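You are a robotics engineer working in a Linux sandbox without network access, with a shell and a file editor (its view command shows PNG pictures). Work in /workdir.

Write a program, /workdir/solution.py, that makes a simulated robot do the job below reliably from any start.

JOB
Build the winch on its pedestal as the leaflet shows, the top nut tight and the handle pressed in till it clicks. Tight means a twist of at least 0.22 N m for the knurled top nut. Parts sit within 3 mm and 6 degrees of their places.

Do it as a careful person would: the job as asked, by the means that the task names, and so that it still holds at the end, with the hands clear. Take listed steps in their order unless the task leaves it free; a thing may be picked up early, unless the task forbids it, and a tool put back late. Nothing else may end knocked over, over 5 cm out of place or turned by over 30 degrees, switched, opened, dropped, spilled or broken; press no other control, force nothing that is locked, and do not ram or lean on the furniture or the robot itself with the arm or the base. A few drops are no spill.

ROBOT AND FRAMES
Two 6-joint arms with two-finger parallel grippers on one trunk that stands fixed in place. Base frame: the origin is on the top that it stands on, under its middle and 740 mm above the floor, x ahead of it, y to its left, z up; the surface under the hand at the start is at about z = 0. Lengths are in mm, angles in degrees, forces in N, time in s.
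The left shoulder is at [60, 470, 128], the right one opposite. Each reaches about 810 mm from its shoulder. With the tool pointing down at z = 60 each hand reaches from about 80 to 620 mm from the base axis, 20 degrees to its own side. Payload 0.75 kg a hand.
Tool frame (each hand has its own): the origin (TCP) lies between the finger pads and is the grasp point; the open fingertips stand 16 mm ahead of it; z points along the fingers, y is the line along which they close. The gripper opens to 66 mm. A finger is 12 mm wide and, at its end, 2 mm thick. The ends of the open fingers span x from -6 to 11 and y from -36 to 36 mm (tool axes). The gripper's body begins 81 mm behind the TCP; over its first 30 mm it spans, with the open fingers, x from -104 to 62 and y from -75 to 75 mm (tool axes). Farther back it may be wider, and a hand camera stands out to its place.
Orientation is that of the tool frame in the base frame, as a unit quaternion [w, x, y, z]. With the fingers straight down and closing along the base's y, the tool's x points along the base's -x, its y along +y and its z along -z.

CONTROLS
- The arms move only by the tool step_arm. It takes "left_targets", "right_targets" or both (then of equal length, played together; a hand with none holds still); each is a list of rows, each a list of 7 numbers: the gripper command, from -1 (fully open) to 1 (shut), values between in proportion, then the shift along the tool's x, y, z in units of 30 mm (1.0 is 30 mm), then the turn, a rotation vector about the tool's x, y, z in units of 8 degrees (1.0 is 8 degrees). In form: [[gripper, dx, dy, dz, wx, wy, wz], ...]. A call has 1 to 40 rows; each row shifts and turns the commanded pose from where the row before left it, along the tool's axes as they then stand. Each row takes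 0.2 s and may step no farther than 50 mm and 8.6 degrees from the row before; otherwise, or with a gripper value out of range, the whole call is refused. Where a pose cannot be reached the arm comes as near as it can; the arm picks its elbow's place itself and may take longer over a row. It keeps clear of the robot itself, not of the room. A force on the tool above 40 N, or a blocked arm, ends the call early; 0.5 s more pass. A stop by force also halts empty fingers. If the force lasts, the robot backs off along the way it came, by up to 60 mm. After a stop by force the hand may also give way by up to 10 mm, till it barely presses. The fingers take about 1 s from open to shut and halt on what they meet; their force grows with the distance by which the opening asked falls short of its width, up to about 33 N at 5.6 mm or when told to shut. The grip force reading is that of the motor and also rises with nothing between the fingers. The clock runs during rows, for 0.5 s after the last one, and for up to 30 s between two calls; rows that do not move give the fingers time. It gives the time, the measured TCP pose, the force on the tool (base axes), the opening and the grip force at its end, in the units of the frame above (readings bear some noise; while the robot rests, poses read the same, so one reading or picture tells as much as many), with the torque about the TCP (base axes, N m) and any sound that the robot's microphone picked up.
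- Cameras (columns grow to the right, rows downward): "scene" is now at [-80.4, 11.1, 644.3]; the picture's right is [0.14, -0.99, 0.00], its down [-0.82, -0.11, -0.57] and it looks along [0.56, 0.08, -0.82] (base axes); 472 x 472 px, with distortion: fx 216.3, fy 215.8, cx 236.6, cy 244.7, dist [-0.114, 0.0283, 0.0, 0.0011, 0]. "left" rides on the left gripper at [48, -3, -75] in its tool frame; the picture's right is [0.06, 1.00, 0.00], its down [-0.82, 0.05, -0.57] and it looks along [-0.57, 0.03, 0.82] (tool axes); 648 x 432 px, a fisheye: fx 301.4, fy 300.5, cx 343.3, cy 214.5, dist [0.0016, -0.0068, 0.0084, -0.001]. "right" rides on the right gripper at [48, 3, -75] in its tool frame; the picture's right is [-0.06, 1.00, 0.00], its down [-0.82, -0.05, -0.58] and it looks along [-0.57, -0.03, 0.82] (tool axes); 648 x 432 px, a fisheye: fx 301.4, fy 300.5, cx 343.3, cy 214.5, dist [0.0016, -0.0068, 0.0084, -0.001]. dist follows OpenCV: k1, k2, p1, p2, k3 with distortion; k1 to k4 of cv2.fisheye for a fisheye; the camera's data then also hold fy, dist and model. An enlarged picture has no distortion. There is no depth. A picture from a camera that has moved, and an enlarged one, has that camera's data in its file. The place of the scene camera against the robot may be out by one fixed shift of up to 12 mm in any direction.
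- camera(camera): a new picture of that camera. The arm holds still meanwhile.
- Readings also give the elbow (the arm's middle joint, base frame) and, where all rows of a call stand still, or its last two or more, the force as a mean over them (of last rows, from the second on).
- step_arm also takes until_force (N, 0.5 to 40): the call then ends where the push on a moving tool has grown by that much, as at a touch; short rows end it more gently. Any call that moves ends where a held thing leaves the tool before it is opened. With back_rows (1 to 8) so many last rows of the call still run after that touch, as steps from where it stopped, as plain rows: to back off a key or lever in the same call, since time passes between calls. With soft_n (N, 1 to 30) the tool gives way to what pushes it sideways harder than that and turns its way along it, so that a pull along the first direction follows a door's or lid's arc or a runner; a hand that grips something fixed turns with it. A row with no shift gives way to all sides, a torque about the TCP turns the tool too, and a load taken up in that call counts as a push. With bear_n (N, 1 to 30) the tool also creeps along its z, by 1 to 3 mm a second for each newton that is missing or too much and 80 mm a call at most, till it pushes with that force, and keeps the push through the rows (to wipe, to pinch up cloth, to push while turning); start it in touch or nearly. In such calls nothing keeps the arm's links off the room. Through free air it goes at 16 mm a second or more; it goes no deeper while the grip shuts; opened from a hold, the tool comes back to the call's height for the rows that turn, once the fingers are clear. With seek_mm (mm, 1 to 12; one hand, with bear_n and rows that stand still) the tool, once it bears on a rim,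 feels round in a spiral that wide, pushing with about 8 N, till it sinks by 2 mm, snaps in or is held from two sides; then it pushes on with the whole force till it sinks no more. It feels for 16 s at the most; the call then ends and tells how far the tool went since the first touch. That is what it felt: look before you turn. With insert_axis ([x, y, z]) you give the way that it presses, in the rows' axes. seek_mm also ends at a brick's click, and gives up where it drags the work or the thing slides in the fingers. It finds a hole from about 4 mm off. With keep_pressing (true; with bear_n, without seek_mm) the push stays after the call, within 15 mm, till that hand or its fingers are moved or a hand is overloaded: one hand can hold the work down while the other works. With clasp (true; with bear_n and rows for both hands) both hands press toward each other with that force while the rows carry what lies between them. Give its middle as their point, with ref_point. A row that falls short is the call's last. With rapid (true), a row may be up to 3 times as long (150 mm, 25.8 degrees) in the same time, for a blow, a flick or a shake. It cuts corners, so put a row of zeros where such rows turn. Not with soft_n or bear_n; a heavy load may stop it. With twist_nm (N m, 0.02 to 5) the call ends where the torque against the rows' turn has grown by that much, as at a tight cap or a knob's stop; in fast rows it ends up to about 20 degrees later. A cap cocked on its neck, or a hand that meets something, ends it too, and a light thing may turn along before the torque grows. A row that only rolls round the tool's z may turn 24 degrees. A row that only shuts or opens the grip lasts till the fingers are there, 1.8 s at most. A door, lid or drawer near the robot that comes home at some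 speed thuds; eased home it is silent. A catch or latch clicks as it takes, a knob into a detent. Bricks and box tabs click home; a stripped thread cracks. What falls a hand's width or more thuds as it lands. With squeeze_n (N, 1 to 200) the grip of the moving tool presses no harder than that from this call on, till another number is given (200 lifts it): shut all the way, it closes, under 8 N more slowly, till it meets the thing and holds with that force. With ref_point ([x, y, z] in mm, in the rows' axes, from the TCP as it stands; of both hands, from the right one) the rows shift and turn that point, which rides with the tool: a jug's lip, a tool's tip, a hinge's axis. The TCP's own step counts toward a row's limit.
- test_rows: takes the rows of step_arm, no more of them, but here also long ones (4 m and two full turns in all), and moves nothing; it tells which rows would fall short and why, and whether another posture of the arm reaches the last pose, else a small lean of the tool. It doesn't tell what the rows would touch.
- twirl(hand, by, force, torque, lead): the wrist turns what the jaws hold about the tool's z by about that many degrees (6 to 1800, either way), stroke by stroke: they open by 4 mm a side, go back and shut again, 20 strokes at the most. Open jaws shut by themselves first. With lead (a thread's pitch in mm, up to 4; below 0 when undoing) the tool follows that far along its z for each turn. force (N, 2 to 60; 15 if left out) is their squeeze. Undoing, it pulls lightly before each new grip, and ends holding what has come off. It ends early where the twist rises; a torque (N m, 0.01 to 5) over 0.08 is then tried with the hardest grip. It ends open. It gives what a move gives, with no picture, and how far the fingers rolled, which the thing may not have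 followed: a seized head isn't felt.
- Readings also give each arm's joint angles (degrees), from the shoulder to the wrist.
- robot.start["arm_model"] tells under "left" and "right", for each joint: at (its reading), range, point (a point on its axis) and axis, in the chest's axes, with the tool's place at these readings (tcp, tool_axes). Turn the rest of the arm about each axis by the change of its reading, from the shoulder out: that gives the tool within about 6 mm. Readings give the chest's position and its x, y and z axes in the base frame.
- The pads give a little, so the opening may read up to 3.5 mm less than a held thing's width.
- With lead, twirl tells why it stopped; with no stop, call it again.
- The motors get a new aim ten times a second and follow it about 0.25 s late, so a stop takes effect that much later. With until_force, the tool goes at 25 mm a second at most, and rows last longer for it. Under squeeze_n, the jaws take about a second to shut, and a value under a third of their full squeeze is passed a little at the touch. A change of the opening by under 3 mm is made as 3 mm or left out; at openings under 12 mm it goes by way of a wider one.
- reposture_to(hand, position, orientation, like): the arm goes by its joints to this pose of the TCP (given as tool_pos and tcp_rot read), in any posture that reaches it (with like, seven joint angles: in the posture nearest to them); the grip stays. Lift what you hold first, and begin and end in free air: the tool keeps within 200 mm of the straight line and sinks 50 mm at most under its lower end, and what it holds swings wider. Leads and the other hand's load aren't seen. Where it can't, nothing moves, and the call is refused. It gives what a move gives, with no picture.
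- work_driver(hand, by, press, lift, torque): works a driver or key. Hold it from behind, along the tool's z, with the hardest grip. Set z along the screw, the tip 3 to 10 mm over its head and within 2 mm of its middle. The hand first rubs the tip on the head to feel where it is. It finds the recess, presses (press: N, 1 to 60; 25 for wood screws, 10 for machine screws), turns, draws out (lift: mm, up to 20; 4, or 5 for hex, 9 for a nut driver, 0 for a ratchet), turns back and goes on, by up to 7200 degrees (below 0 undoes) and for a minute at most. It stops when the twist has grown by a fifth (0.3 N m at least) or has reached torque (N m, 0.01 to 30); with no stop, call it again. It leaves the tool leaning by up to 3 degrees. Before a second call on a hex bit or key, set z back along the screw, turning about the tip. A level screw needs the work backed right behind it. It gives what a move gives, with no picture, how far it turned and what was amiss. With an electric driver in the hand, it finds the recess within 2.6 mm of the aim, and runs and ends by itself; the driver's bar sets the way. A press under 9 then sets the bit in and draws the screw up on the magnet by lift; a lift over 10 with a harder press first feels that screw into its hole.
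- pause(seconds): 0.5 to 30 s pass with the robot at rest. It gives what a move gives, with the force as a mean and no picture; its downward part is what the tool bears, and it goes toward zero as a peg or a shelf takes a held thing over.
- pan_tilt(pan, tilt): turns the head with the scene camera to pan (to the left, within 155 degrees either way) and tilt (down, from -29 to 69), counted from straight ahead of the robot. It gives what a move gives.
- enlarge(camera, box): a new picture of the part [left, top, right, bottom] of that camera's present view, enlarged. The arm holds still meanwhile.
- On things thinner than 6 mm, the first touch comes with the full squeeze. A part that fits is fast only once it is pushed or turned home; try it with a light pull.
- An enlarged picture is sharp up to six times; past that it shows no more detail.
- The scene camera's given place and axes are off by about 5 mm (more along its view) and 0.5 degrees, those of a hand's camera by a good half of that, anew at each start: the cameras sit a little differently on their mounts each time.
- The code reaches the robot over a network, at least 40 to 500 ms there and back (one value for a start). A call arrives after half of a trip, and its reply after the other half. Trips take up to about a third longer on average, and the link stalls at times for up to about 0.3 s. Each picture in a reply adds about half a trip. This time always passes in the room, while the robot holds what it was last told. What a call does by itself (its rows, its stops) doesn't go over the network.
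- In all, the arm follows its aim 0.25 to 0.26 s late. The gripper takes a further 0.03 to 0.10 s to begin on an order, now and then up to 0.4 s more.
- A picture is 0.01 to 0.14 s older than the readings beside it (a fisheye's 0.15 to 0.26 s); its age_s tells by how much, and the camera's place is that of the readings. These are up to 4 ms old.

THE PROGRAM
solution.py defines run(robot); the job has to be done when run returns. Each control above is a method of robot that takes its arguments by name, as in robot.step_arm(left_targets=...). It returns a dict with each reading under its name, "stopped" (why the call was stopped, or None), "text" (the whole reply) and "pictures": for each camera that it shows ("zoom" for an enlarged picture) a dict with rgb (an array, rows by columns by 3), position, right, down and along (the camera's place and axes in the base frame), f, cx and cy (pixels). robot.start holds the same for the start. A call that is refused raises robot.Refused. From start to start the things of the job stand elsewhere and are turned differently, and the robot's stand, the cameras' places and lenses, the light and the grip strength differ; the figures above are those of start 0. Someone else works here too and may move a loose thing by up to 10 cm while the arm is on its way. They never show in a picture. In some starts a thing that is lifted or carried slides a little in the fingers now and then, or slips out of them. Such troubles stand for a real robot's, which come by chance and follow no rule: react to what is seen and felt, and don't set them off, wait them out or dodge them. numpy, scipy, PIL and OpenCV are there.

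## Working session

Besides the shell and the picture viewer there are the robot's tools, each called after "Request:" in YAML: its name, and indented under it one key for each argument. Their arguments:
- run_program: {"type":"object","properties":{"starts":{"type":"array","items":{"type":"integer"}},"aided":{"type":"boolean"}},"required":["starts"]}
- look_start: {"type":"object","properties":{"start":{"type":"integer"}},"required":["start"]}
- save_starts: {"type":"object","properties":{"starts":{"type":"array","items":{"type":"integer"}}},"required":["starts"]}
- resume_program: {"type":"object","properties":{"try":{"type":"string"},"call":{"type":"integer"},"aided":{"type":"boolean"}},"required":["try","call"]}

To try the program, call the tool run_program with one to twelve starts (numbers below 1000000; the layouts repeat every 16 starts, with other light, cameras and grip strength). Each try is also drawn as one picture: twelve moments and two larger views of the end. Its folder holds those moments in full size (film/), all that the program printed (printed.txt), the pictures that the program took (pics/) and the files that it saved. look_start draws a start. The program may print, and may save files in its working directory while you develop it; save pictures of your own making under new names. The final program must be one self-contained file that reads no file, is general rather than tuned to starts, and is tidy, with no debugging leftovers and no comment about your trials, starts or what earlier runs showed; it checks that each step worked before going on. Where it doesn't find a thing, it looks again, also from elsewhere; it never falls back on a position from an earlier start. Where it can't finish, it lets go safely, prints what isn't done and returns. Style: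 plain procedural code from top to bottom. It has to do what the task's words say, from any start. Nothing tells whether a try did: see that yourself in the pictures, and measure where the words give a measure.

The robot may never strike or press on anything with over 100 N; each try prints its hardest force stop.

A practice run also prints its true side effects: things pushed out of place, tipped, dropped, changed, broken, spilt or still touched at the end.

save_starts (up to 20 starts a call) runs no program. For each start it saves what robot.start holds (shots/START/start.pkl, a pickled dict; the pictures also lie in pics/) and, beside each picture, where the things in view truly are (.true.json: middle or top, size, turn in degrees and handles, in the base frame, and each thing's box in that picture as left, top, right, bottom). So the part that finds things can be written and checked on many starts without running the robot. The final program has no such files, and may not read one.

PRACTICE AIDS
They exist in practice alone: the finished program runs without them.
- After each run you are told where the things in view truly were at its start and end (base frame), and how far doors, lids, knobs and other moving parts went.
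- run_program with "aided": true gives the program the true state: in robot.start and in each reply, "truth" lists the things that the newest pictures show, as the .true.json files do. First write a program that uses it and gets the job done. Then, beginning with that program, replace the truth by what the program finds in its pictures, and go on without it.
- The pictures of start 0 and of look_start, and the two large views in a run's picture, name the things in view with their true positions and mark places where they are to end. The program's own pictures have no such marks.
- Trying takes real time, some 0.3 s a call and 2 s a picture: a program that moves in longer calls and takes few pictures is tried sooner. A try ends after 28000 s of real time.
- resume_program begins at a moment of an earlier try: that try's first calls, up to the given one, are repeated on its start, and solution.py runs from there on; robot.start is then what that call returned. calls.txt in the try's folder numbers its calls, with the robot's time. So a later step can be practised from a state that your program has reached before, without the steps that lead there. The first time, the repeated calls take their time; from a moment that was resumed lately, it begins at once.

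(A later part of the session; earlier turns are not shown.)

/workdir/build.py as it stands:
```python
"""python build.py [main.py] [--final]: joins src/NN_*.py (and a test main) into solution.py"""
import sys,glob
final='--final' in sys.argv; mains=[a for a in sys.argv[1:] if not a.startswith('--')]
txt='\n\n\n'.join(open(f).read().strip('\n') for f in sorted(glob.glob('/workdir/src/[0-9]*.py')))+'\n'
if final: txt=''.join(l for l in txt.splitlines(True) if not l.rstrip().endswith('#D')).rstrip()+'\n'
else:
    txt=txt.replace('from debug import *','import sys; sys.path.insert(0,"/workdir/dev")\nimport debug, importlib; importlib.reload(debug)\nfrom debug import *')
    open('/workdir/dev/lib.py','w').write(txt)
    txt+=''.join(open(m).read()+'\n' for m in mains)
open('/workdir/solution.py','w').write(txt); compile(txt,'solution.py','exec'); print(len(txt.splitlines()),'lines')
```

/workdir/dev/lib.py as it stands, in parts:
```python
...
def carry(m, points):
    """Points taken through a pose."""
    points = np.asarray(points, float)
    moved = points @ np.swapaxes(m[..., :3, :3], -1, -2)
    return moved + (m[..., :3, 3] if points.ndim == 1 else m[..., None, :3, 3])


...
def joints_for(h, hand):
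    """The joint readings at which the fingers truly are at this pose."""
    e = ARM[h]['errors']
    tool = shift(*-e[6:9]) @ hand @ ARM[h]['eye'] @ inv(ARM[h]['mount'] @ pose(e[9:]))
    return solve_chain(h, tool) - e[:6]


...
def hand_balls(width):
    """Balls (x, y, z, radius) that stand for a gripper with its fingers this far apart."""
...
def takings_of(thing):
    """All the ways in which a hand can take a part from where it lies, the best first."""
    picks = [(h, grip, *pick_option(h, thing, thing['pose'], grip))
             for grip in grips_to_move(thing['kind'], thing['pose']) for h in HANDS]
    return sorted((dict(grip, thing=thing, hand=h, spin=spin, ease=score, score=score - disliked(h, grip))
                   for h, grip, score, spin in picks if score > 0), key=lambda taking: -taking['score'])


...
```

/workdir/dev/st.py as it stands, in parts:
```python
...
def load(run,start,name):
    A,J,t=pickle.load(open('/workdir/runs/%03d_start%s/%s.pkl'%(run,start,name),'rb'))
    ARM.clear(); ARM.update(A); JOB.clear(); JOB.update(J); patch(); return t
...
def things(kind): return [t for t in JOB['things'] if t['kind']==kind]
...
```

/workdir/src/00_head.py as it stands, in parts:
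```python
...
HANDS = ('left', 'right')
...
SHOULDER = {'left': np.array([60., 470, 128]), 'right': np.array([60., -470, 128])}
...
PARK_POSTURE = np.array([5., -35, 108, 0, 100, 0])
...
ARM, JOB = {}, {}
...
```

View /workdir/v/ends.png

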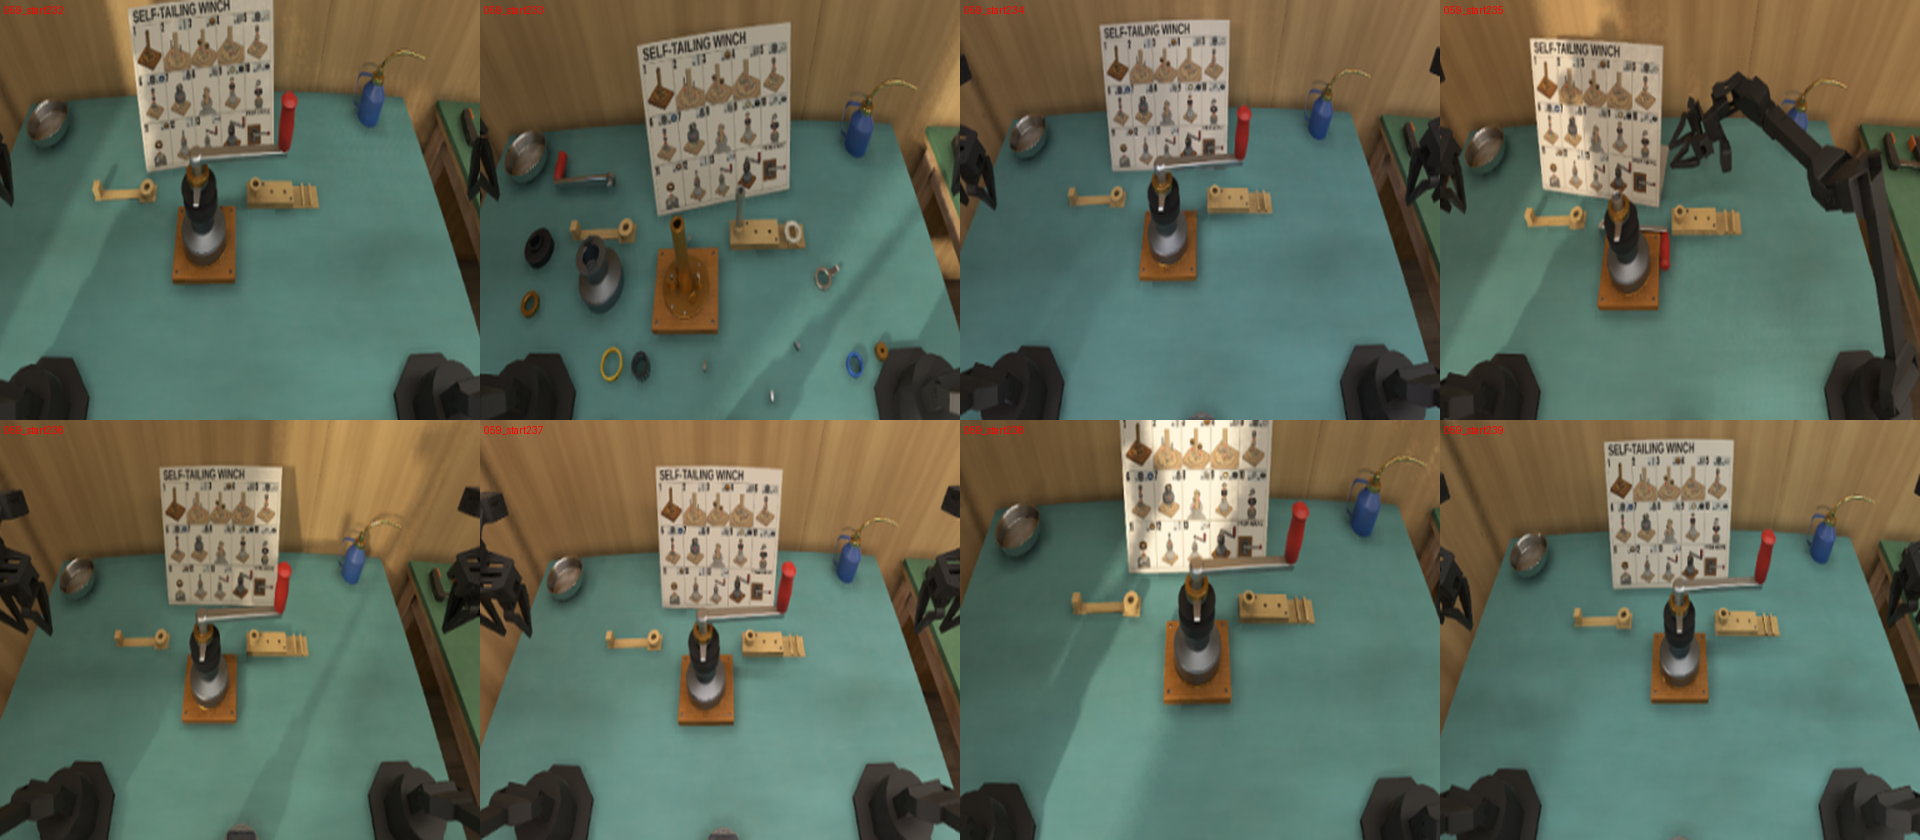

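```bash
cd /workdir; cat src/20_arm.py; sed -n '60,176p' src/30_paths.py
```

```text
# ---------------------------------------------------------------- the arms' kinematics

def chain(h, q):
    """The elbow, wrist and tool frames at joint angles q."""
    q = np.asarray(q, float)
    s = TURN_SIGN[h]
    elbow = shift(*SHOULDER[h]) @ about(2, s * q[..., 0]) @ about(1, q[..., 1]) @ shift(*UPPER_ARM)
    wrist = elbow @ about(1, q[..., 2]) @ shift(0, 0, FOREARM)
    tool = wrist @ about(2, s * q[..., 3]) @ about(1, q[..., 4]) @ about(2, s * q[..., 5])
    return elbow, wrist, tool @ shift(0, 0, HAND_LENGTH)


def solve_chain(h, tool):
    """The joint angles of a tool frame; not-a-number beyond the reach."""
    s = TURN_SIGN[h]
    w = tool[..., :3, 3] - HAND_LENGTH * tool[..., :3, 2] - SHOULDER[h]
    upper, offset = norm(UPPER_ARM), np.degrees(np.arctan2(UPPER_ARM[0], UPPER_ARM[2]))
    d = norm(w, axis=-1)
    with np.errstate(invalid='ignore'):
        at_shoulder = np.degrees(np.arccos((upper ** 2 + d ** 2 - FOREARM ** 2) / (2 * upper * d)))
        at_elbow = np.degrees(np.arccos((upper ** 2 + FOREARM ** 2 - d ** 2) / (2 * upper * FOREARM)))
    lift = np.degrees(np.arccos(w[..., 2] / d)) - at_shoulder - offset
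    bend = 180 - at_elbow + offset
    m = about(1, -lift - bend) @ about(2, -heading(w)) @ tool
    return np.stack([s * heading(w), lift, bend, s * heading(m[..., :2, 2]), lean_of(m),
                     s * heading(m[..., 2, :2] * [-1, 1])], -1)


def camera_pose(h, q, errors=None):
    """Where a hand's camera truly is at the joint readings q."""
    e = ARM[h]['errors'] if errors is None else errors
    return shift(*e[6:9]) @ chain(h, q + e[:6])[2] @ ARM[h]['mount'] @ pose(e[9:])


def hand_pose(h, q=None):
    """Where the fingers truly are, now or at the joint readings q."""
    return camera_pose(h, ARM[h]['q'] if q is None else q) @ inv(ARM[h]['eye'])


def joints_for(h, hand):
    """The joint readings at which the fingers truly are at this pose."""
    e = ARM[h]['errors']
    tool = shift(*-e[6:9]) @ hand @ ARM[h]['eye'] @ inv(ARM[h]['mount'] @ pose(e[9:]))
    return solve_chain(h, tool) - e[:6]


def joint_room(q):
    """The degrees left to the nearest joint limit, or till the wrist is over the shoulder; below zero out of reach."""
    lift, bend = np.radians(q[..., 1]), np.radians(q[..., 2])
    outward = UPPER_ARM[0] * np.cos(lift) + UPPER_ARM[2] * np.sin(lift) + FOREARM * np.sin(lift + bend)
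    room = np.minimum(q - JOINT_RANGE[0], JOINT_RANGE[1] - q).min(-1)
    return np.nan_to_num(np.minimum(room, (outward - 70) / 4), nan=-90)


def droop(h, q):
    """How far each joint's command lies from its reading at rest, and the friction's play about that."""
    elbow, wrist, tool = chain(h, q + np.eye(7, 6, -1))
    heights = [elbow[:, 2, 3], wrist[:, 2, 3], carry(tool, (-15, 0, -105))[:, 2], carry(tool, (3, 0, 15))[:, 2]]
    energy = np.r_[LINK_WEIGHTS, ARM[h]['weight']] @ heights
    sag = SOFTNESS * (energy[1:] - energy[0])
    return sag, PLAY[0] + PLAY[1] * abs(sag)


# ---------------------------------------------------------------- moving

def take_readings(reply):
    JOB['clicked'] |= bool(re.search('heard:.*(click|snap)', reply['text']))
    for h, arm in ARM.items():
        tool = shift(*reply[h + '_tool_pos'])
        tool[:3, :3] = Rotation.from_quat(np.roll(reply[h + '_tcp_rot'], -1)).as_matrix()
        arm['q'] = solve_chain(h, tool)
        if joint_room(arm['q']) < -20:
            arm['q'] = np.delete(reply[h + '_joint angles'], 2)
        arm['tool'] = tool
        arm['width'], arm['force'] = reply[h + '_grip_width'], np.array(reply[h + '_force'])
        arm['reply'] = reply  #D


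def play(h, aims, **options):
    """Commands a list of joint angles, one a row. Returns why the arm stopped, or None."""
    arm = ARM[h]
    for first in range(0, len(aims), 40):
        part = [arm['aim']] + list(aims[first:first + 40])
        tools = chain(h, part)[2]
        steps = [six_of(inv(a) @ b) / [30, 30, 30, 8, 8, 8] for a, b in zip(tools, tools[1:])]
        rows = [[arm['grip']] + np.where(abs(step) < 1e-9, 0, step).tolist() for step in steps]
        reply = JOB['robot'].step_arm(**{h + '_targets': rows}, **options)
        arm['aim'] = part[-1]
        take_readings(reply)
        note_call(h, reply)  #D
        stopped = reply['stopped'] or ('out of reach' if 'out of reach' in reply['text'] else None)
        if stopped:
            arm['aim'], arm['adrift'] = arm['q'] + droop(h, arm['q'])[0], True
        if arm['thing'] and ('left the tool' in reply['text'] or arm['width'] < 3):
            kind = arm['thing']['kind']
            part_with(h, pose_of(arm['thing']), 'lost')
            raise Trouble('the %s slipped out' % kind)
        if stopped:
            return stopped
    return None


def spaced(h, way, pace=1.0):
    """Rows along a way of joint angles, each within what a row may step."""
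    way = np.array(way)
    fine = np.vstack([way[:1]] + [np.linspace(a, b, 13)[1:] for a, b in zip(way, way[1:])])
    tools = chain(h, fine)[2]
    far = norm(np.diff(tools[:, :3, 3], axis=0), axis=1)
    turned = np.degrees(norm(np.diff(tools[:, :3, :3], axis=0), axis=(1, 2))) / np.sqrt(2)
    cost = np.max([far / 42, turned / 7.5, abs(np.diff(fine, axis=0)).max(1) / 12], 0) / pace
    total = np.r_[0, np.cumsum(cost + 1e-9)]
    marks = np.linspace(0, total[-1], int(total[-1]) + 2)[1:]
    return list(np.stack([np.interp(marks, total, column) for column in fine.T], 1))


def follow(h, way, pace=1.0, wait=2, **options):
    """Leads the joints' readings along a way, allowing for sag and friction. At the end each joint is aimed at the
    middle of its play, where it does not creep."""
    arm = ARM[h]
    bias = np.clip(arm['bias'], -1, 1)
    aims, last = [arm['aim']], arm['q']
    for q in way:
        sag, slack = droop(h, q)
        aims.append(q + sag + bias + slack * np.clip((q - last) / 0.3, -1, 1))
        last = q
    stopped = play(h, spaced(h, aims, pace) + aims[-1:] * wait + [last + sag + bias], **options)
    lag = aims[-1] - arm['q'] - sag
    arm['bias'] = bias / 2 if stopped else np.clip(bias, lag - slack, lag + slack)
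    return stopped


def line(h, start, goal):
    """The joint readings along a straight move of the hand."""
    change = gap(start, goal)
    count = 1 + int(max(norm(change[:3]) / 12, norm(change[3:]) / 5))
    return joints_for(h, np.array([nudged(start, change * k / count) for k in range(1, count + 1)]))


def glide(h, goal, pace=0.5, wait=2):
    way = line(h, hand_pose(h), goal)
    if joint_room(way).min() < -3:
        raise Trouble('the %s arm cannot reach' % h)
    return follow(h, way, pace, wait)


def withdraw(h, goal):
    """Draws the hand back toward a pose, as far as the arm reaches."""
    way = line(h, hand_pose(h), goal)
    way = way[:np.r_[joint_room(way) < min(-3, joint_room(ARM[h]['q']) - 1), True].argmax()]
    if len(way):
        follow(h, way, 0.3)


def creep(h, goal, point, tolerance):
    """One small correction toward a hand pose. Friction and the motors' jitter make every joint that moves
    miss a little, so only those move that are worth it; the others are aimed at the middle of their play."""
    arm = ARM[h]
    q = arm['q']
    sag, slack = droop(h, q)
    miss, effect = slopes(lambda x: gap(goal, hand_pose(h, x), point) / tolerance, q)
    best = None
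    for moving in JOINT_SETS:
        part = effect * moving
        change = -np.linalg.solve(part.T @ part + 0.3 * np.eye(6), part.T @ miss)
        cost = norm(miss + effect @ change) ** 2 + norm(part * JITTER) ** 2
        if best is None or cost < best[0]:
            best = cost, change
    rest = q + best[1] + sag + arm['bias']
    aim = rest + slack * np.sign(best[1].round(4))
    stopped = play(h, spaced(h, [arm['aim'], aim], 0.25) + [aim] * 2 + [rest])
    lag, moved = aim - arm['q'] - sag, arm['q'] - q
    bias = np.where(abs(moved) > 0.08, 0.5 * (arm['bias'] + lag - slack * np.sign(moved)), arm['bias'])
    arm['bias'] = np.clip(bias, lag - slack, lag + slack)
    note_creep(h, best[1], moved, arm['bias'])  #D
    return stopped


def settle(h, goal, point=(0, 0, 0), across=0.5, up=1.0, turn=0.8, tries=12):
    """Brings a point of the hand to its place at this pose. Tells whether it got within the tolerances."""
    tolerance = np.array([across, across, up, turn, turn, turn])
    for attempt in range(tries + 1):
        miss = gap(goal, hand_pose(h), point) / tolerance
        note_settle(h, attempt, miss * tolerance)  #D
        if max(norm(miss[:2]), abs(miss[2:]).max()) < 1 + 0.6 * attempt / tries:
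            return True
        if attempt == tries or creep(h, goal, point, tolerance):
            return False


def set_fingers(h, width):
    """Opens the fingers to a width; at 0 they shut on what is between them."""
    arm = ARM[h]
    grip = float(np.clip(1 - width / 33, -1, 1))
    if grip != arm['grip']:
        arm['grip'] = grip
        play(h, [arm['aim']] * 2)


def reposture(h, q):
    """Goes by the robot's own joint move, after which the commanded pose is known exactly."""
    tool = chain(h, q)[2]
    take_readings(JOB['robot'].reposture_to(
        hand=h, position=tool[:3, 3].tolist(), like=np.insert(q, 2, 0).tolist(),
        orientation=np.roll(Rotation.from_matrix(tool[:3, :3]).as_quat(), 1).tolist()))
    ARM[h].update(aim=np.array(q, float), adrift=False)


    ok = joint_room(q) > -10
    if ok.any():
        balls = arm_balls(h, q[ok], width, load)
        apart = distances(balls, obstacles)
        own = hand_balls(width)
        apart[:, :len(own)] += tips * np.clip((own[:, 2] + 20) / 30, 0, 1)
        clear[ok] = apart.min(1)
    theirs = present_balls(OTHER[h]) if theirs is None else theirs
    if ok.any() and len(theirs):
        theirs = np.vstack([theirs[theirs[:, 3] > 0], theirs[::3]])
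        mine = np.concatenate([balls[:, ::3], balls[:, -12:]], 1)
        between = cdist(mine[..., :3].reshape(-1, 3), theirs[:, :3]) - theirs[:, 3] - mine[..., 3].reshape(-1, 1)
        clear[ok] = np.minimum(clear[ok], between.reshape(len(mine), -1).min(1) - 20)
    return clear


def risen(h, q, height):
    """A way straight up by this height, drawn in toward the shoulder where the arm's reach ends."""
    start = hand_pose(h, q)
    inward = SHOULDER[h][:2] - start[:2, 3]
    way, drawn = [], 0
    for up in np.arange(20, height + 10, 20):
        pulls = drawn + np.arange(0, 45, 4.0)
        x, y = np.outer(inward / norm(inward), pulls)
        options = joints_for(h, shift(x, y, up) @ start)
        good = (joint_room(options) > min(1, joint_room(q) - 1)) & (abs(options - q).max(1) < 90)
        if not good.any():
            break
        q, drawn = options[good.argmax()], pulls[good.argmax()]
        way.append(q)
    return way


def escape(h, q, obstacles):
    """A way from the joint readings q out into free air, each step toward the most room."""
    arm = ARM[h]
    way, clear = [q], clearance(h, q, arm['width'], obstacles, arm['load'])[0]
    while clear < FREE_AIR + 4 and len(way) < 20:
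        options = joints_for(h, shift(*ESCAPE_STEPS.T) @ hand_pose(h, way[-1]))
        good = (joint_room(options) > min(1, joint_room(q) - 1)) & (abs(options - way[-1]).max(1) < 25)
        clears = np.where(good, clearance(h, options, arm['width'], obstacles, arm['load']), -99)
        best = (clears + 0.25 * ESCAPE_STEPS[:, 2]).argmax()
        if clears[best] < clear - 0.5:
            break
        way.append(options[best])
        clear = clears[best]
    return way


def through(knots):
    return [q for a, b in zip(knots, knots[1:]) for q in np.linspace(a, b, 3 + int(abs(b - a).max() / 2.5))[1:]]


def detour(h, ends, clear_of, wanted):
    """The shortest way between two postures that keeps a wanted clearance, by way of one more posture for each: for
    choice straight above it, else above the other with the same roll of the wrist, else one round about."""
    random, knots, costs = np.random.default_rng(0), [], []
    aboves = [np.array([q] + risen(h, q, 320)[1::2]) for q in ends]
    for q, above, other in zip(ends, aboves, aboves[::-1]):
        around = above[random.integers(len(above), size=70)]
        around = around + random.normal(size=(70, 6)) * np.linspace(3, 35, 70)[:, None]
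        options = np.vstack([above, np.insert(other[:, :5], 5, q[5], axis=1),
                             np.clip(around, JOINT_RANGE[0] + 5, JOINT_RANGE[1] - 5)])
        good = (clear_of(options) >= wanted) & (joint_room(options) > min(1, joint_room(q) - 1))
        knots.append(options[good])
        costs.append((norm(options - q, axis=1) + np.repeat((0, 20, 50), (len(above), len(other), 70)))[good])
    cost = costs[0][:, None] + cdist(*knots) + costs[1]
    for attempt in range(120 if cost.size else 0):
        i, j = np.unravel_index(cost.argmin(), cost.shape)
        if np.isinf(cost[i, j]):
            break
        stops = [ends[0], knots[0][i], knots[1][j], ends[1]]
        cost[i] += 8
        cost[:, j] += 8
        for leg, blocked in ((0, np.s_[i]), (2, np.s_[:, j]), (1, np.s_[i, j])):
            if clear_of(through(stops[leg:leg + 2])).min() < wanted:
                cost[blocked] = np.inf
                break
        else:
            return through(stops)
    return None


def route(h, goal, obstacles):
    """A clear way to the joint readings goal: straight, or else out into free air, round about and in again."""
    arm = ARM[h]

    def clear_of(way):
        return clearance(h, np.array(way), arm['width'], obstacles, arm['load'])
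    way = through([arm['q'], goal])
    hands = hand_pose(h, np.array(way))[:, :3, 3]
    wanted = [clear_of(q) - 2 + 0.25 * norm(hands - hand_pose(h, q)[:3, 3], axis=1) for q in (arm['q'], goal)]
    if (clear_of(way) > np.minimum(FREE_AIR, np.min(wanted, 0))).all():
        return way
    out, back = escape(h, arm['q'], obstacles), escape(h, goal, obstacles)
    for wanted in (FREE_AIR, 14):
        way = detour(h, (out[-1], back[-1]), clear_of, min(wanted, clear_of([out[-1], back[-1]]).min() - 2))
        if way:
            return out[1:] + way + back[-2::-1]
    raise Trouble('no clear way for the %s arm' % h)


def travel(h, goal):
    """Takes an arm through free air to the joint readings goal."""
    arm = ARM[h]
    if arm['adrift']:
        reposture(h, arm['aim'])
    stopped = follow(h, route(h, goal, all_obstacles()), 0.7 if arm['load'] is not None else 1.0, 3)
    if stopped:
        raise Trouble('the %s arm was stopped on its way: %s' % (h, stopped))


def park(h):
    if abs(ARM[h]['q'] - PARK_POSTURE).max() > 5:
        travel(h, PARK_POSTURE)
```

```bash
cd /workdir; grep -E "handle|make_way" runs/059_start235/log.txt | grep -v guess | cut -c1-200 | head -30; tail -22 runs/059_start235/log.txt | cut -c1-200; grep -n "STOPPED" runs/059_start239/log.txt | cut -c1-250; grep -B8 -A6 "STOPPED" runs/059_start239/log.txt | cut -c1-170
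```

```text
[ 222  242 p78] find handle [418.52 109.44  13.28] 87.07 0.99
[ 262  313 p79] closely handle 0 [ 0.  0.  0.  0.  0. -0.]
[ 265  317 p80] measure handle [-1.49  3.48  3.86 -0.01 -1.91  0.83] 0.61 732 refined
[ 265  318 p80] measure handle [  0.16  -0.42 -12.29 -17.04  -4.65  -0.53] 0.34 730 refined
[ 265  319 p80] measure handle [ -8.41   5.56  -0.48 -13.02 -17.37   4.04] 0.31 748 refined
[ 265  320 p80] measure handle [-1.46  3.51  4.06 -0.2  -2.28  0.84] 0.6 733 refined
[ 265  322 p80] measure handle [-1.46  3.51  4.03 -0.18 -2.24  0.84] 0.6 733 refined
[ 265  323 p80] measure handle [-1.47  3.5   4.01 -0.14 -2.17  0.84] 0.6 733 refined
[ 265  324 p80] measure handle [-1.47  3.5   4.   -0.15 -2.18  0.84] 0.61 733 refined
[ 265  325 p80] measure handle [-0.23  4.05  2.2   0.6  -1.34  1.35] 0.56 730 refined
[ 265  325 p80] measure handle [-1.46  3.51  4.05 -0.21 -2.29  0.84] 0.6 733 refined
[ 265  325 p80] closely handle 0.61 [-1.47  3.5   4.   -0.15 -2.18  0.84]
[3360 2238 p363] PLAN handle [463.35 230.48  15.81] right lean -90 score 66.4 {} [  49.49 -115.51]
[3389 2248 p364] closely handle 0 [ 0.  0.  0. -0. -0. -0.]
[3392 2251 p365] measure handle [ 0.52 -0.53  0.01  0.07  0.11  0.29] 0.55 689 refined
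[3392 2251 p365] measure handle [ -1.69  -0.54 -19.78 -16.8    0.83   1.93] 0.36 783 refined
[3392 2252 p365] measure handle [ 0.51 -0.51  0.01  0.05  0.03  0.29] 0.55 690 refined
[3392 2253 p365] measure handle [ 0.52 -0.5  -0.05  0.09  0.13  0.29] 0.55 689 refined
[3392 2254 p365] measure handle [ 0.53 -0.51 -0.02  0.08  0.13  0.3 ] 0.55 689 refined
[3392 2255 p365] measure handle [ 0.52 -0.47 -0.05  0.06  0.01  0.29] 0.56 690 refined
[3392 2256 p365] measure handle [ 0.51 -0.52  0.03  0.05  0.06  0.29] 0.55 690 refined
[3392 2256 p365] measure handle [ 1.73  0.94 -3.26  1.07  1.75  1.02] 0.49 675 refined
[3392 2257 p365] measure handle [ 0.52 -0.42 -0.19  0.11  0.09  0.28] 0.56 689 refined
[3392 2257 p365] closely handle 0.56 [ 0.52 -0.47 -0.05  0.06  0.01  0.29]
[3405 2261 p366] measure handle [ 0.8   0.84 -1.   -0.19  0.8   0.74] 0.61 336 refined
[3436 2274 p366] TROUBLE the fingers do not get round the handle 
[3442 2285 p366] PLAN handle [462.38 231.51  13.95] right lean 75 score 61.2 {} [149.49  40.51]
[3458 2291 p367] closely handle 0 [0. 0. 0. 0. 0. 0.]
[3461 2294 p368] measure handle [-5.26  3.12  2.98  3.94 -0.6  -1.84] 0.21 699 refined
[3461 2295 p368] measure handle [ -3.44  12.59  -5.78  -7.65 -27.07   4.79] 0.34 756 refined
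[3392 2255 p365] measure handle [ 0.52 -0.47 -0.05  0.06  0.01  0.29] 0.56 690 refined
[3392 2256 p365] measure handle [ 0.51 -0.52  0.03  0.05  0.06  0.29] 0.55 690 refined
[3392 2256 p365] measure handle [ 1.73  0.94 -3.26  1.07  1.75  1.02] 0.49 675 refined
[3392 2257 p365] measure handle [ 0.52 -0.42 -0.19  0.11  0.09  0.28] 0.56 689 refined
[3392 2257 p365] closely handle 0.56 [ 0.52 -0.47 -0.05  0.06  0.01  0.29]
[3405 2261 p366] measure handle [ 0.8   0.84 -1.   -0.19  0.8   0.74] 0.61 336 refined
[3434 2273 p366] at grip 12 [-10.14   7.57   0.18   0.42   0.57   1.03]
[3436 2274 p366] TROUBLE the fingers do not get round the handle 
[3436 2274 p366] STATE trouble3436 t=3436.40
[3442 2285 p366] PLAN handle [462.38 231.51  13.95] right lean 75 score 61.2 {} [149.49  40.51]
[3458 2291 p367] closely handle 0 [0. 0. 0. 0. 0. 0.]
[3461 2294 p368] measure handle [-5.26  3.12  2.98  3.94 -0.6  -1.84] 0.21 699 refined
[3461 2295 p368] measure handle [ -3.44  12.59  -5.78  -7.65 -27.07   4.79] 0.34 756 refined
[3461 2295 p368] measure handle [ -5.07  11.82 -24.66  -1.51   6.2    4.95] 0.38 687 refined
[3461 2296 p368] measure handle [ -6.02  10.54  -2.35  -0.1  -10.45   4.94] 0.39 665 refined
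[3461 2297 p368] measure handle [-8.49  8.93 -1.52  1.08  3.12  5.09] 0.54 676 refined
[3461 2298 p368] measure handle [-8.49  8.82 -1.36  1.02  2.97  5.07] 0.55 676 refined
[3461 2299 p368] measure handle [-8.49  8.97 -1.56  1.09  3.22  5.09] 0.53 676 refined
[3461 2300 p368] measure handle [-8.48  9.12 -1.71  1.15  3.61  5.09] 0.52 678 refined
[3461 2301 p368] measure handle [ 7.33  8.17 -1.27 -3.02 -1.33  3.89] 0.25 710 refined
[3461 2301 p368] closely handle 0.55 [-8.49  8.82 -1.36  1.02  2.97  5.07]
[3461 2301 p368] END 19
612:[ 766  580 p128] STOPPED right stopped in row 4 (right hand): the arm was blocked (hand on something outside); the commanded pose is now the measured one
624:[ 786  591 p130] STOPPED right stopped in row 4 (right hand): the force on the tool passed its limit at 41 N (the readings are from after the stop); the commanded pose is now the measured one
981:[2219 1309 p240] STOPPED right stopped in row 34 (right hand): the torque grew by the amount asked; the commanded pose is now the measured one
987:[2247 1323 p241] STOPPED left stopped in row 3 (left hand): the torque grew by the amount asked; the commanded pose is now the measured one
[ 748  571 p126]   press [ 0.03  1.5  14.76  1.09 -0.8  -0.87] [ 0.39 -2.71 -7.8 ] [2.4 4.7 7.8]
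[ 750  571 p126]   press [ 0.    1.62 14.74  1.1  -1.04 -1.13] [ 1.03 -2.66 -7.48] [-0.2  0.3  9.8]
[ 751  572 p126]   press [ 0.06  1.66 14.72  1.29 -1.31 -1.32] [-0.04 -2.09 -7.82] [1.3 0.6 7.8]
[ 753  574 p127] measure washer [-0.01 -0.07 -0.64 -0.36  0.08 -0.  ] 0.33 90 gauge_hold
[ 753  574 p127] measure washer [ 0.54 -0.32 -1.23 -0.31 -0.08  0.  ] 0.26 86 gauge_hold
[ 753  574 p127] measure washer [  5.03  -1.11 -15.85  -4.89  -3.62  -0.27] 0.27 64 gauge_hold
[ 753  576 p128] measure pedestal [-0.21  0.63 -0.35 -0.02 -0.13 -0.09] 0.76 239 <genexpr>
[ 753  576 p128] measure pedestal [-0.21  0.63 -0.36  0.01 -0.15 -0.07] 0.78 249 <genexpr>
[ 766  580 p128] STOPPED right stopped in row 4 (right hand): the arm was blocked (hand on something outside); the commanded pose is now the measured one
[ 766  580 p128] over 4 [ -0.06   0.85 -11.34  -1.57   0.26  -0.18]
[ 768  581 p128]   slide [-0.1   1.1  14.97  1.24  0.67 -0.33] [1.0, 0.3, 2.6]
[ 770  582 p128]   press [-0.09  1.16 15.01  0.9   0.35 -0.45] [-0.53 -1.87 -3.21] [ 0.2  6.2 -4. ]
[ 772  583 p128]   press [-0.03  1.15 14.95  0.8   0.09 -0.46] [-0.6  -2.74 -4.48] [ 2.9  8.1 -1.1]
[ 773  583 p128]   press [ 0.01  1.16 14.99  0.84 -0.03 -0.6 ] [-0.5  -2.27 -7.51] [ 4.   9.8 -1.6]
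[ 775  584 p128]   press [ 0.03  1.09 14.92  0.99 -0.18 -0.65] [ 0.05 -1.83 -7.58] [3.2 8.  1. ]
[ 777  586 p129] measure washer [ 0.7  -0.22 -0.27 -0.05  0.01 -0.  ] 0.2 93 gauge_hold
[ 777  586 p129] measure washer [ 0.67 -0.24 -0.25 -0.07  0.05 -0.  ] 0.22 92 gauge_hold
[ 777  586 p129] measure washer [  1.44  -1.94  -6.17 -17.39 -15.66   1.87] 0.36 75 gauge_hold
[ 777  587 p130] measure pedestal [-0.44  0.87 -0.23 -0.07 -0.15 -0.07] 0.79 243 <genexpr>
[ 777  588 p130] measure pedestal [-0.44  0.88 -0.25 -0.03 -0.18 -0.06] 0.75 253 <genexpr>
[ 786  591 p130] STOPPED right stopped in row 4 (right hand): the force on the tool passed its limit at 41 N (the readings are from after the stop); the commanded pose is
[ 786  591 p130] over 2 [ -1.27   0.62 -10.98  -1.51   0.27   0.  ]
[ 788  592 p130]   slide [-1.4   0.87 14.93  1.46  0.63  0.43] [-3.2, -1.9, 0.3]
[ 790  592 p130]   press [-1.28  0.95 14.97  1.14 -0.14  0.14] [ 1.89 -0.57 -4.04] [-1.2  1.   0.1]
[ 792  593 p130]   press [-1.23  0.91 14.98  0.89 -0.19  0.03] [ 2.14 -2.33 -6.39] [-2.9  1.1  0.5]
[ 793  594 p130]   press [-1.29  0.9  15.    0.8  -0.24 -0.07] [ 1.42 -1.47 -5.37] [-2.7  0.5  1.4]
[ 795  594 p130]   press [-1.29  0.9  15.    0.8  -0.24 -0.07] [ 1.52 -1.72 -5.47] [-2.8 -0.7  1.8]
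--
[2167 1280 p239] measure nut [-0.37  1.04 -0.95 -0.    0.    0.  ] 0.9 188 refined
[2175 1282 p239] at grip 2 [-0.36  0.16  0.55 -0.25 -0.5  -0.11]
[2177 1283 p239] gripped nut 49.1 32.5 [-0.28  0.31  0.62 -0.3  -0.6  -0.13]
[2186 1291 p239] stroke nut -130 -129.79 None [ 0.3 -2.  -0.2] [0.33, -0.1, 0.06]
[2190 1292 p239] PLAN nut [376.35   3.94 175.22] right lean -40 score 49.0 {'angle': -130.0} 
[2198 1296 p240] measure nut [-0.32  0.68  0.12 -0.    0.    0.  ] 0.94 187 refined
[2209 1300 p240] at grip 3 [-0.65 -0.45  0.62 -0.12  0.17  0.16]
[2211 1301 p240] gripped nut 48.9 32.3 [ 0.41 -0.31  0.84  0.04 -0.04  0.17]
[2219 1309 p240] STOPPED right stopped in row 34 (right hand): the torque grew by the amount asked; the commanded pose is now the measured one
[2219 1309 p240] stroke nut -130 -114.17 stopped in row 34 (right hand): the torque grew by the amount asked; the commanded pose is now the measured one [-1.1  0.1  3.4] 
[2222 1311 p240] PLAN nut [376.35   3.94 175.  ] left lean -40 score 26.0 {'angle': -40.0} 
[2233 1316 p241] measure nut [ 0.73  1.    0.28 -0.    0.   -0.  ] 0.84 178 refined
[2244 1320 p241] at grip 3 [ 0.5  -0.11 -0.21 -0.23  0.14 -0.48]
[2246 1321 p241] gripped nut 47.8 32.3 [-0.02 -0.08 -0.02 -0.27  0.25 -0.37]
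[2247 1323 p241] STOPPED left stopped in row 3 (left hand): the torque grew by the amount asked; the commanded pose is now the measured one
[2247 1323 p241] stroke nut -40 -2.44 stopped in row 3 (left hand): the torque grew by the amount asked; the commanded pose is now the measured one [0.5 0.4 0.6] [-0.42, 
[2251 1327 p242] measure nut [ 0.67  0.8   0.1  -0.    0.   -0.  ] 0.82 178 refined
[2251 1327 p242] inspect nut True [ 0.67  0.8   0.1  -0.    0.   -0.  ]
[2251 1327 p242] STATE step18 t=2251.40
[2251 1327 p242] PLAN spindle [ 492.02 -140.07    3.63] right lean -40 score 31.5 {'seat_spin': 240.0, 'release': 1.0} 
[2265 1332 p243] measure spindle [-0.08 -0.48  0.18 -0.   -0.   -0.  ] 0.59 234 refined
```

```bash
cd /workdir; cat > /tmp/t9.py <<'E'
exec(open('/workdir/dev/st.py').read())
load(59,233,'trouble1307'); g=[t for t in things('gear') if t['state']=='loose'][0]; JOB['tried']=[]
for h in HANDS: ARM[h].update(q=PARK_POSTURE.copy(),aim=PARK_POSTURE.copy(),width=66)
c=SHOULDER['right'][:2]+ARM['right']['errors'][6:8]; print(g['pose'][:3,3],c,norm(g['pose'][:2,3]-c))
for t in takings_of(g):
    H=g['pose']@t['spin']@t['grip']; B=carry(H,hand_balls(t['opening'])[:,:3]); r=norm(B[:,:2]-c,axis=1)-hand_balls(10)[:,3]
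    k=np.where(hand_balls(10)[:,2]<-50,r,999).argmin()
    print(t['hand'],'lean %.0f score %.1f ease %.1f'%(np.degrees(np.arctan2(t['grip'][2,0],-t['grip'][2,2])),t['score'],t['ease']),joints_for(t['hand'],H).round(),'body r %.0f z %.0f'%(r[k],B[k,2]),'tips r %.0f'%r[:12].min())
E
python /tmp/t9.py; grep -h "robot's body" runs/*/log.txt | wc -l; grep -l "robot's body" runs/*/log.txt; awk '$2>1300 && $2<1312' runs/059_start233/calls.txt
```

```text
[ 166.04 -412.62   -1.01] [  51.58 -479.26] 132.44553129004203
right lean 30 score 10.5 ease 11.7 [ 21.  -1. 143.   9.  72.   7.] body r 125 z 121 tips r 120
right lean 40 score 10.0 ease 11.6 [ 20.   7. 138.   9.  79.   5.] body r 142 z 105 tips r 120
right lean 45 score 9.5 ease 11.6 [ 20.  11. 136.   9.  82.   5.] body r 150 z 103 tips r 120
right lean -45 score 4.0 ease 6.3 [  12.    8.  139.   15.   81. -171.] body r 126 z 153 tips r 115
right lean -50 score 2.3 ease 5.1 [   7.   11.  138.   18.   84. -171.] body r 134 z 152 tips r 112
52
runs/019_start2/log.txt
runs/020_start2/log.txt
runs/040_start6/log.txt
runs/040_start9/log.txt
runs/043_start22/log.txt
runs/047_start38/log.txt
runs/048_start50/log.txt
runs/048_start53/log.txt
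runs/056_start229/log.txt
runs/059_start233/log.txt
628 1301.1 s step_arm
629 1304.5 s step_arm
630 1304.6 s enlarge
631 1306.0 s step_arm
632 1307.3 s step_arm
633 1308.1 s reposture_to
634 1311.3 s step_arm
```

```bash
cd /workdir && python build.py --final && python dev/lint.py; wc solution.py; diff <(cat final_054.keep) solution.py | wc -l; cp solution.py final_060.keep; rm -rf /tmp/src_final_060; cp -r src /tmp/src_final_060; python -c "import ast;ast.parse(open('solution.py').read())"
```

```text
2749 lines
unused ['run']
pedestal_edges unused {'picture'} undefined  shadows 
finger_edges unused {'eye'} undefined  shadows 
long []
blank runs 0 lines 2749
  2749  18470 138374 solution.py
137
```

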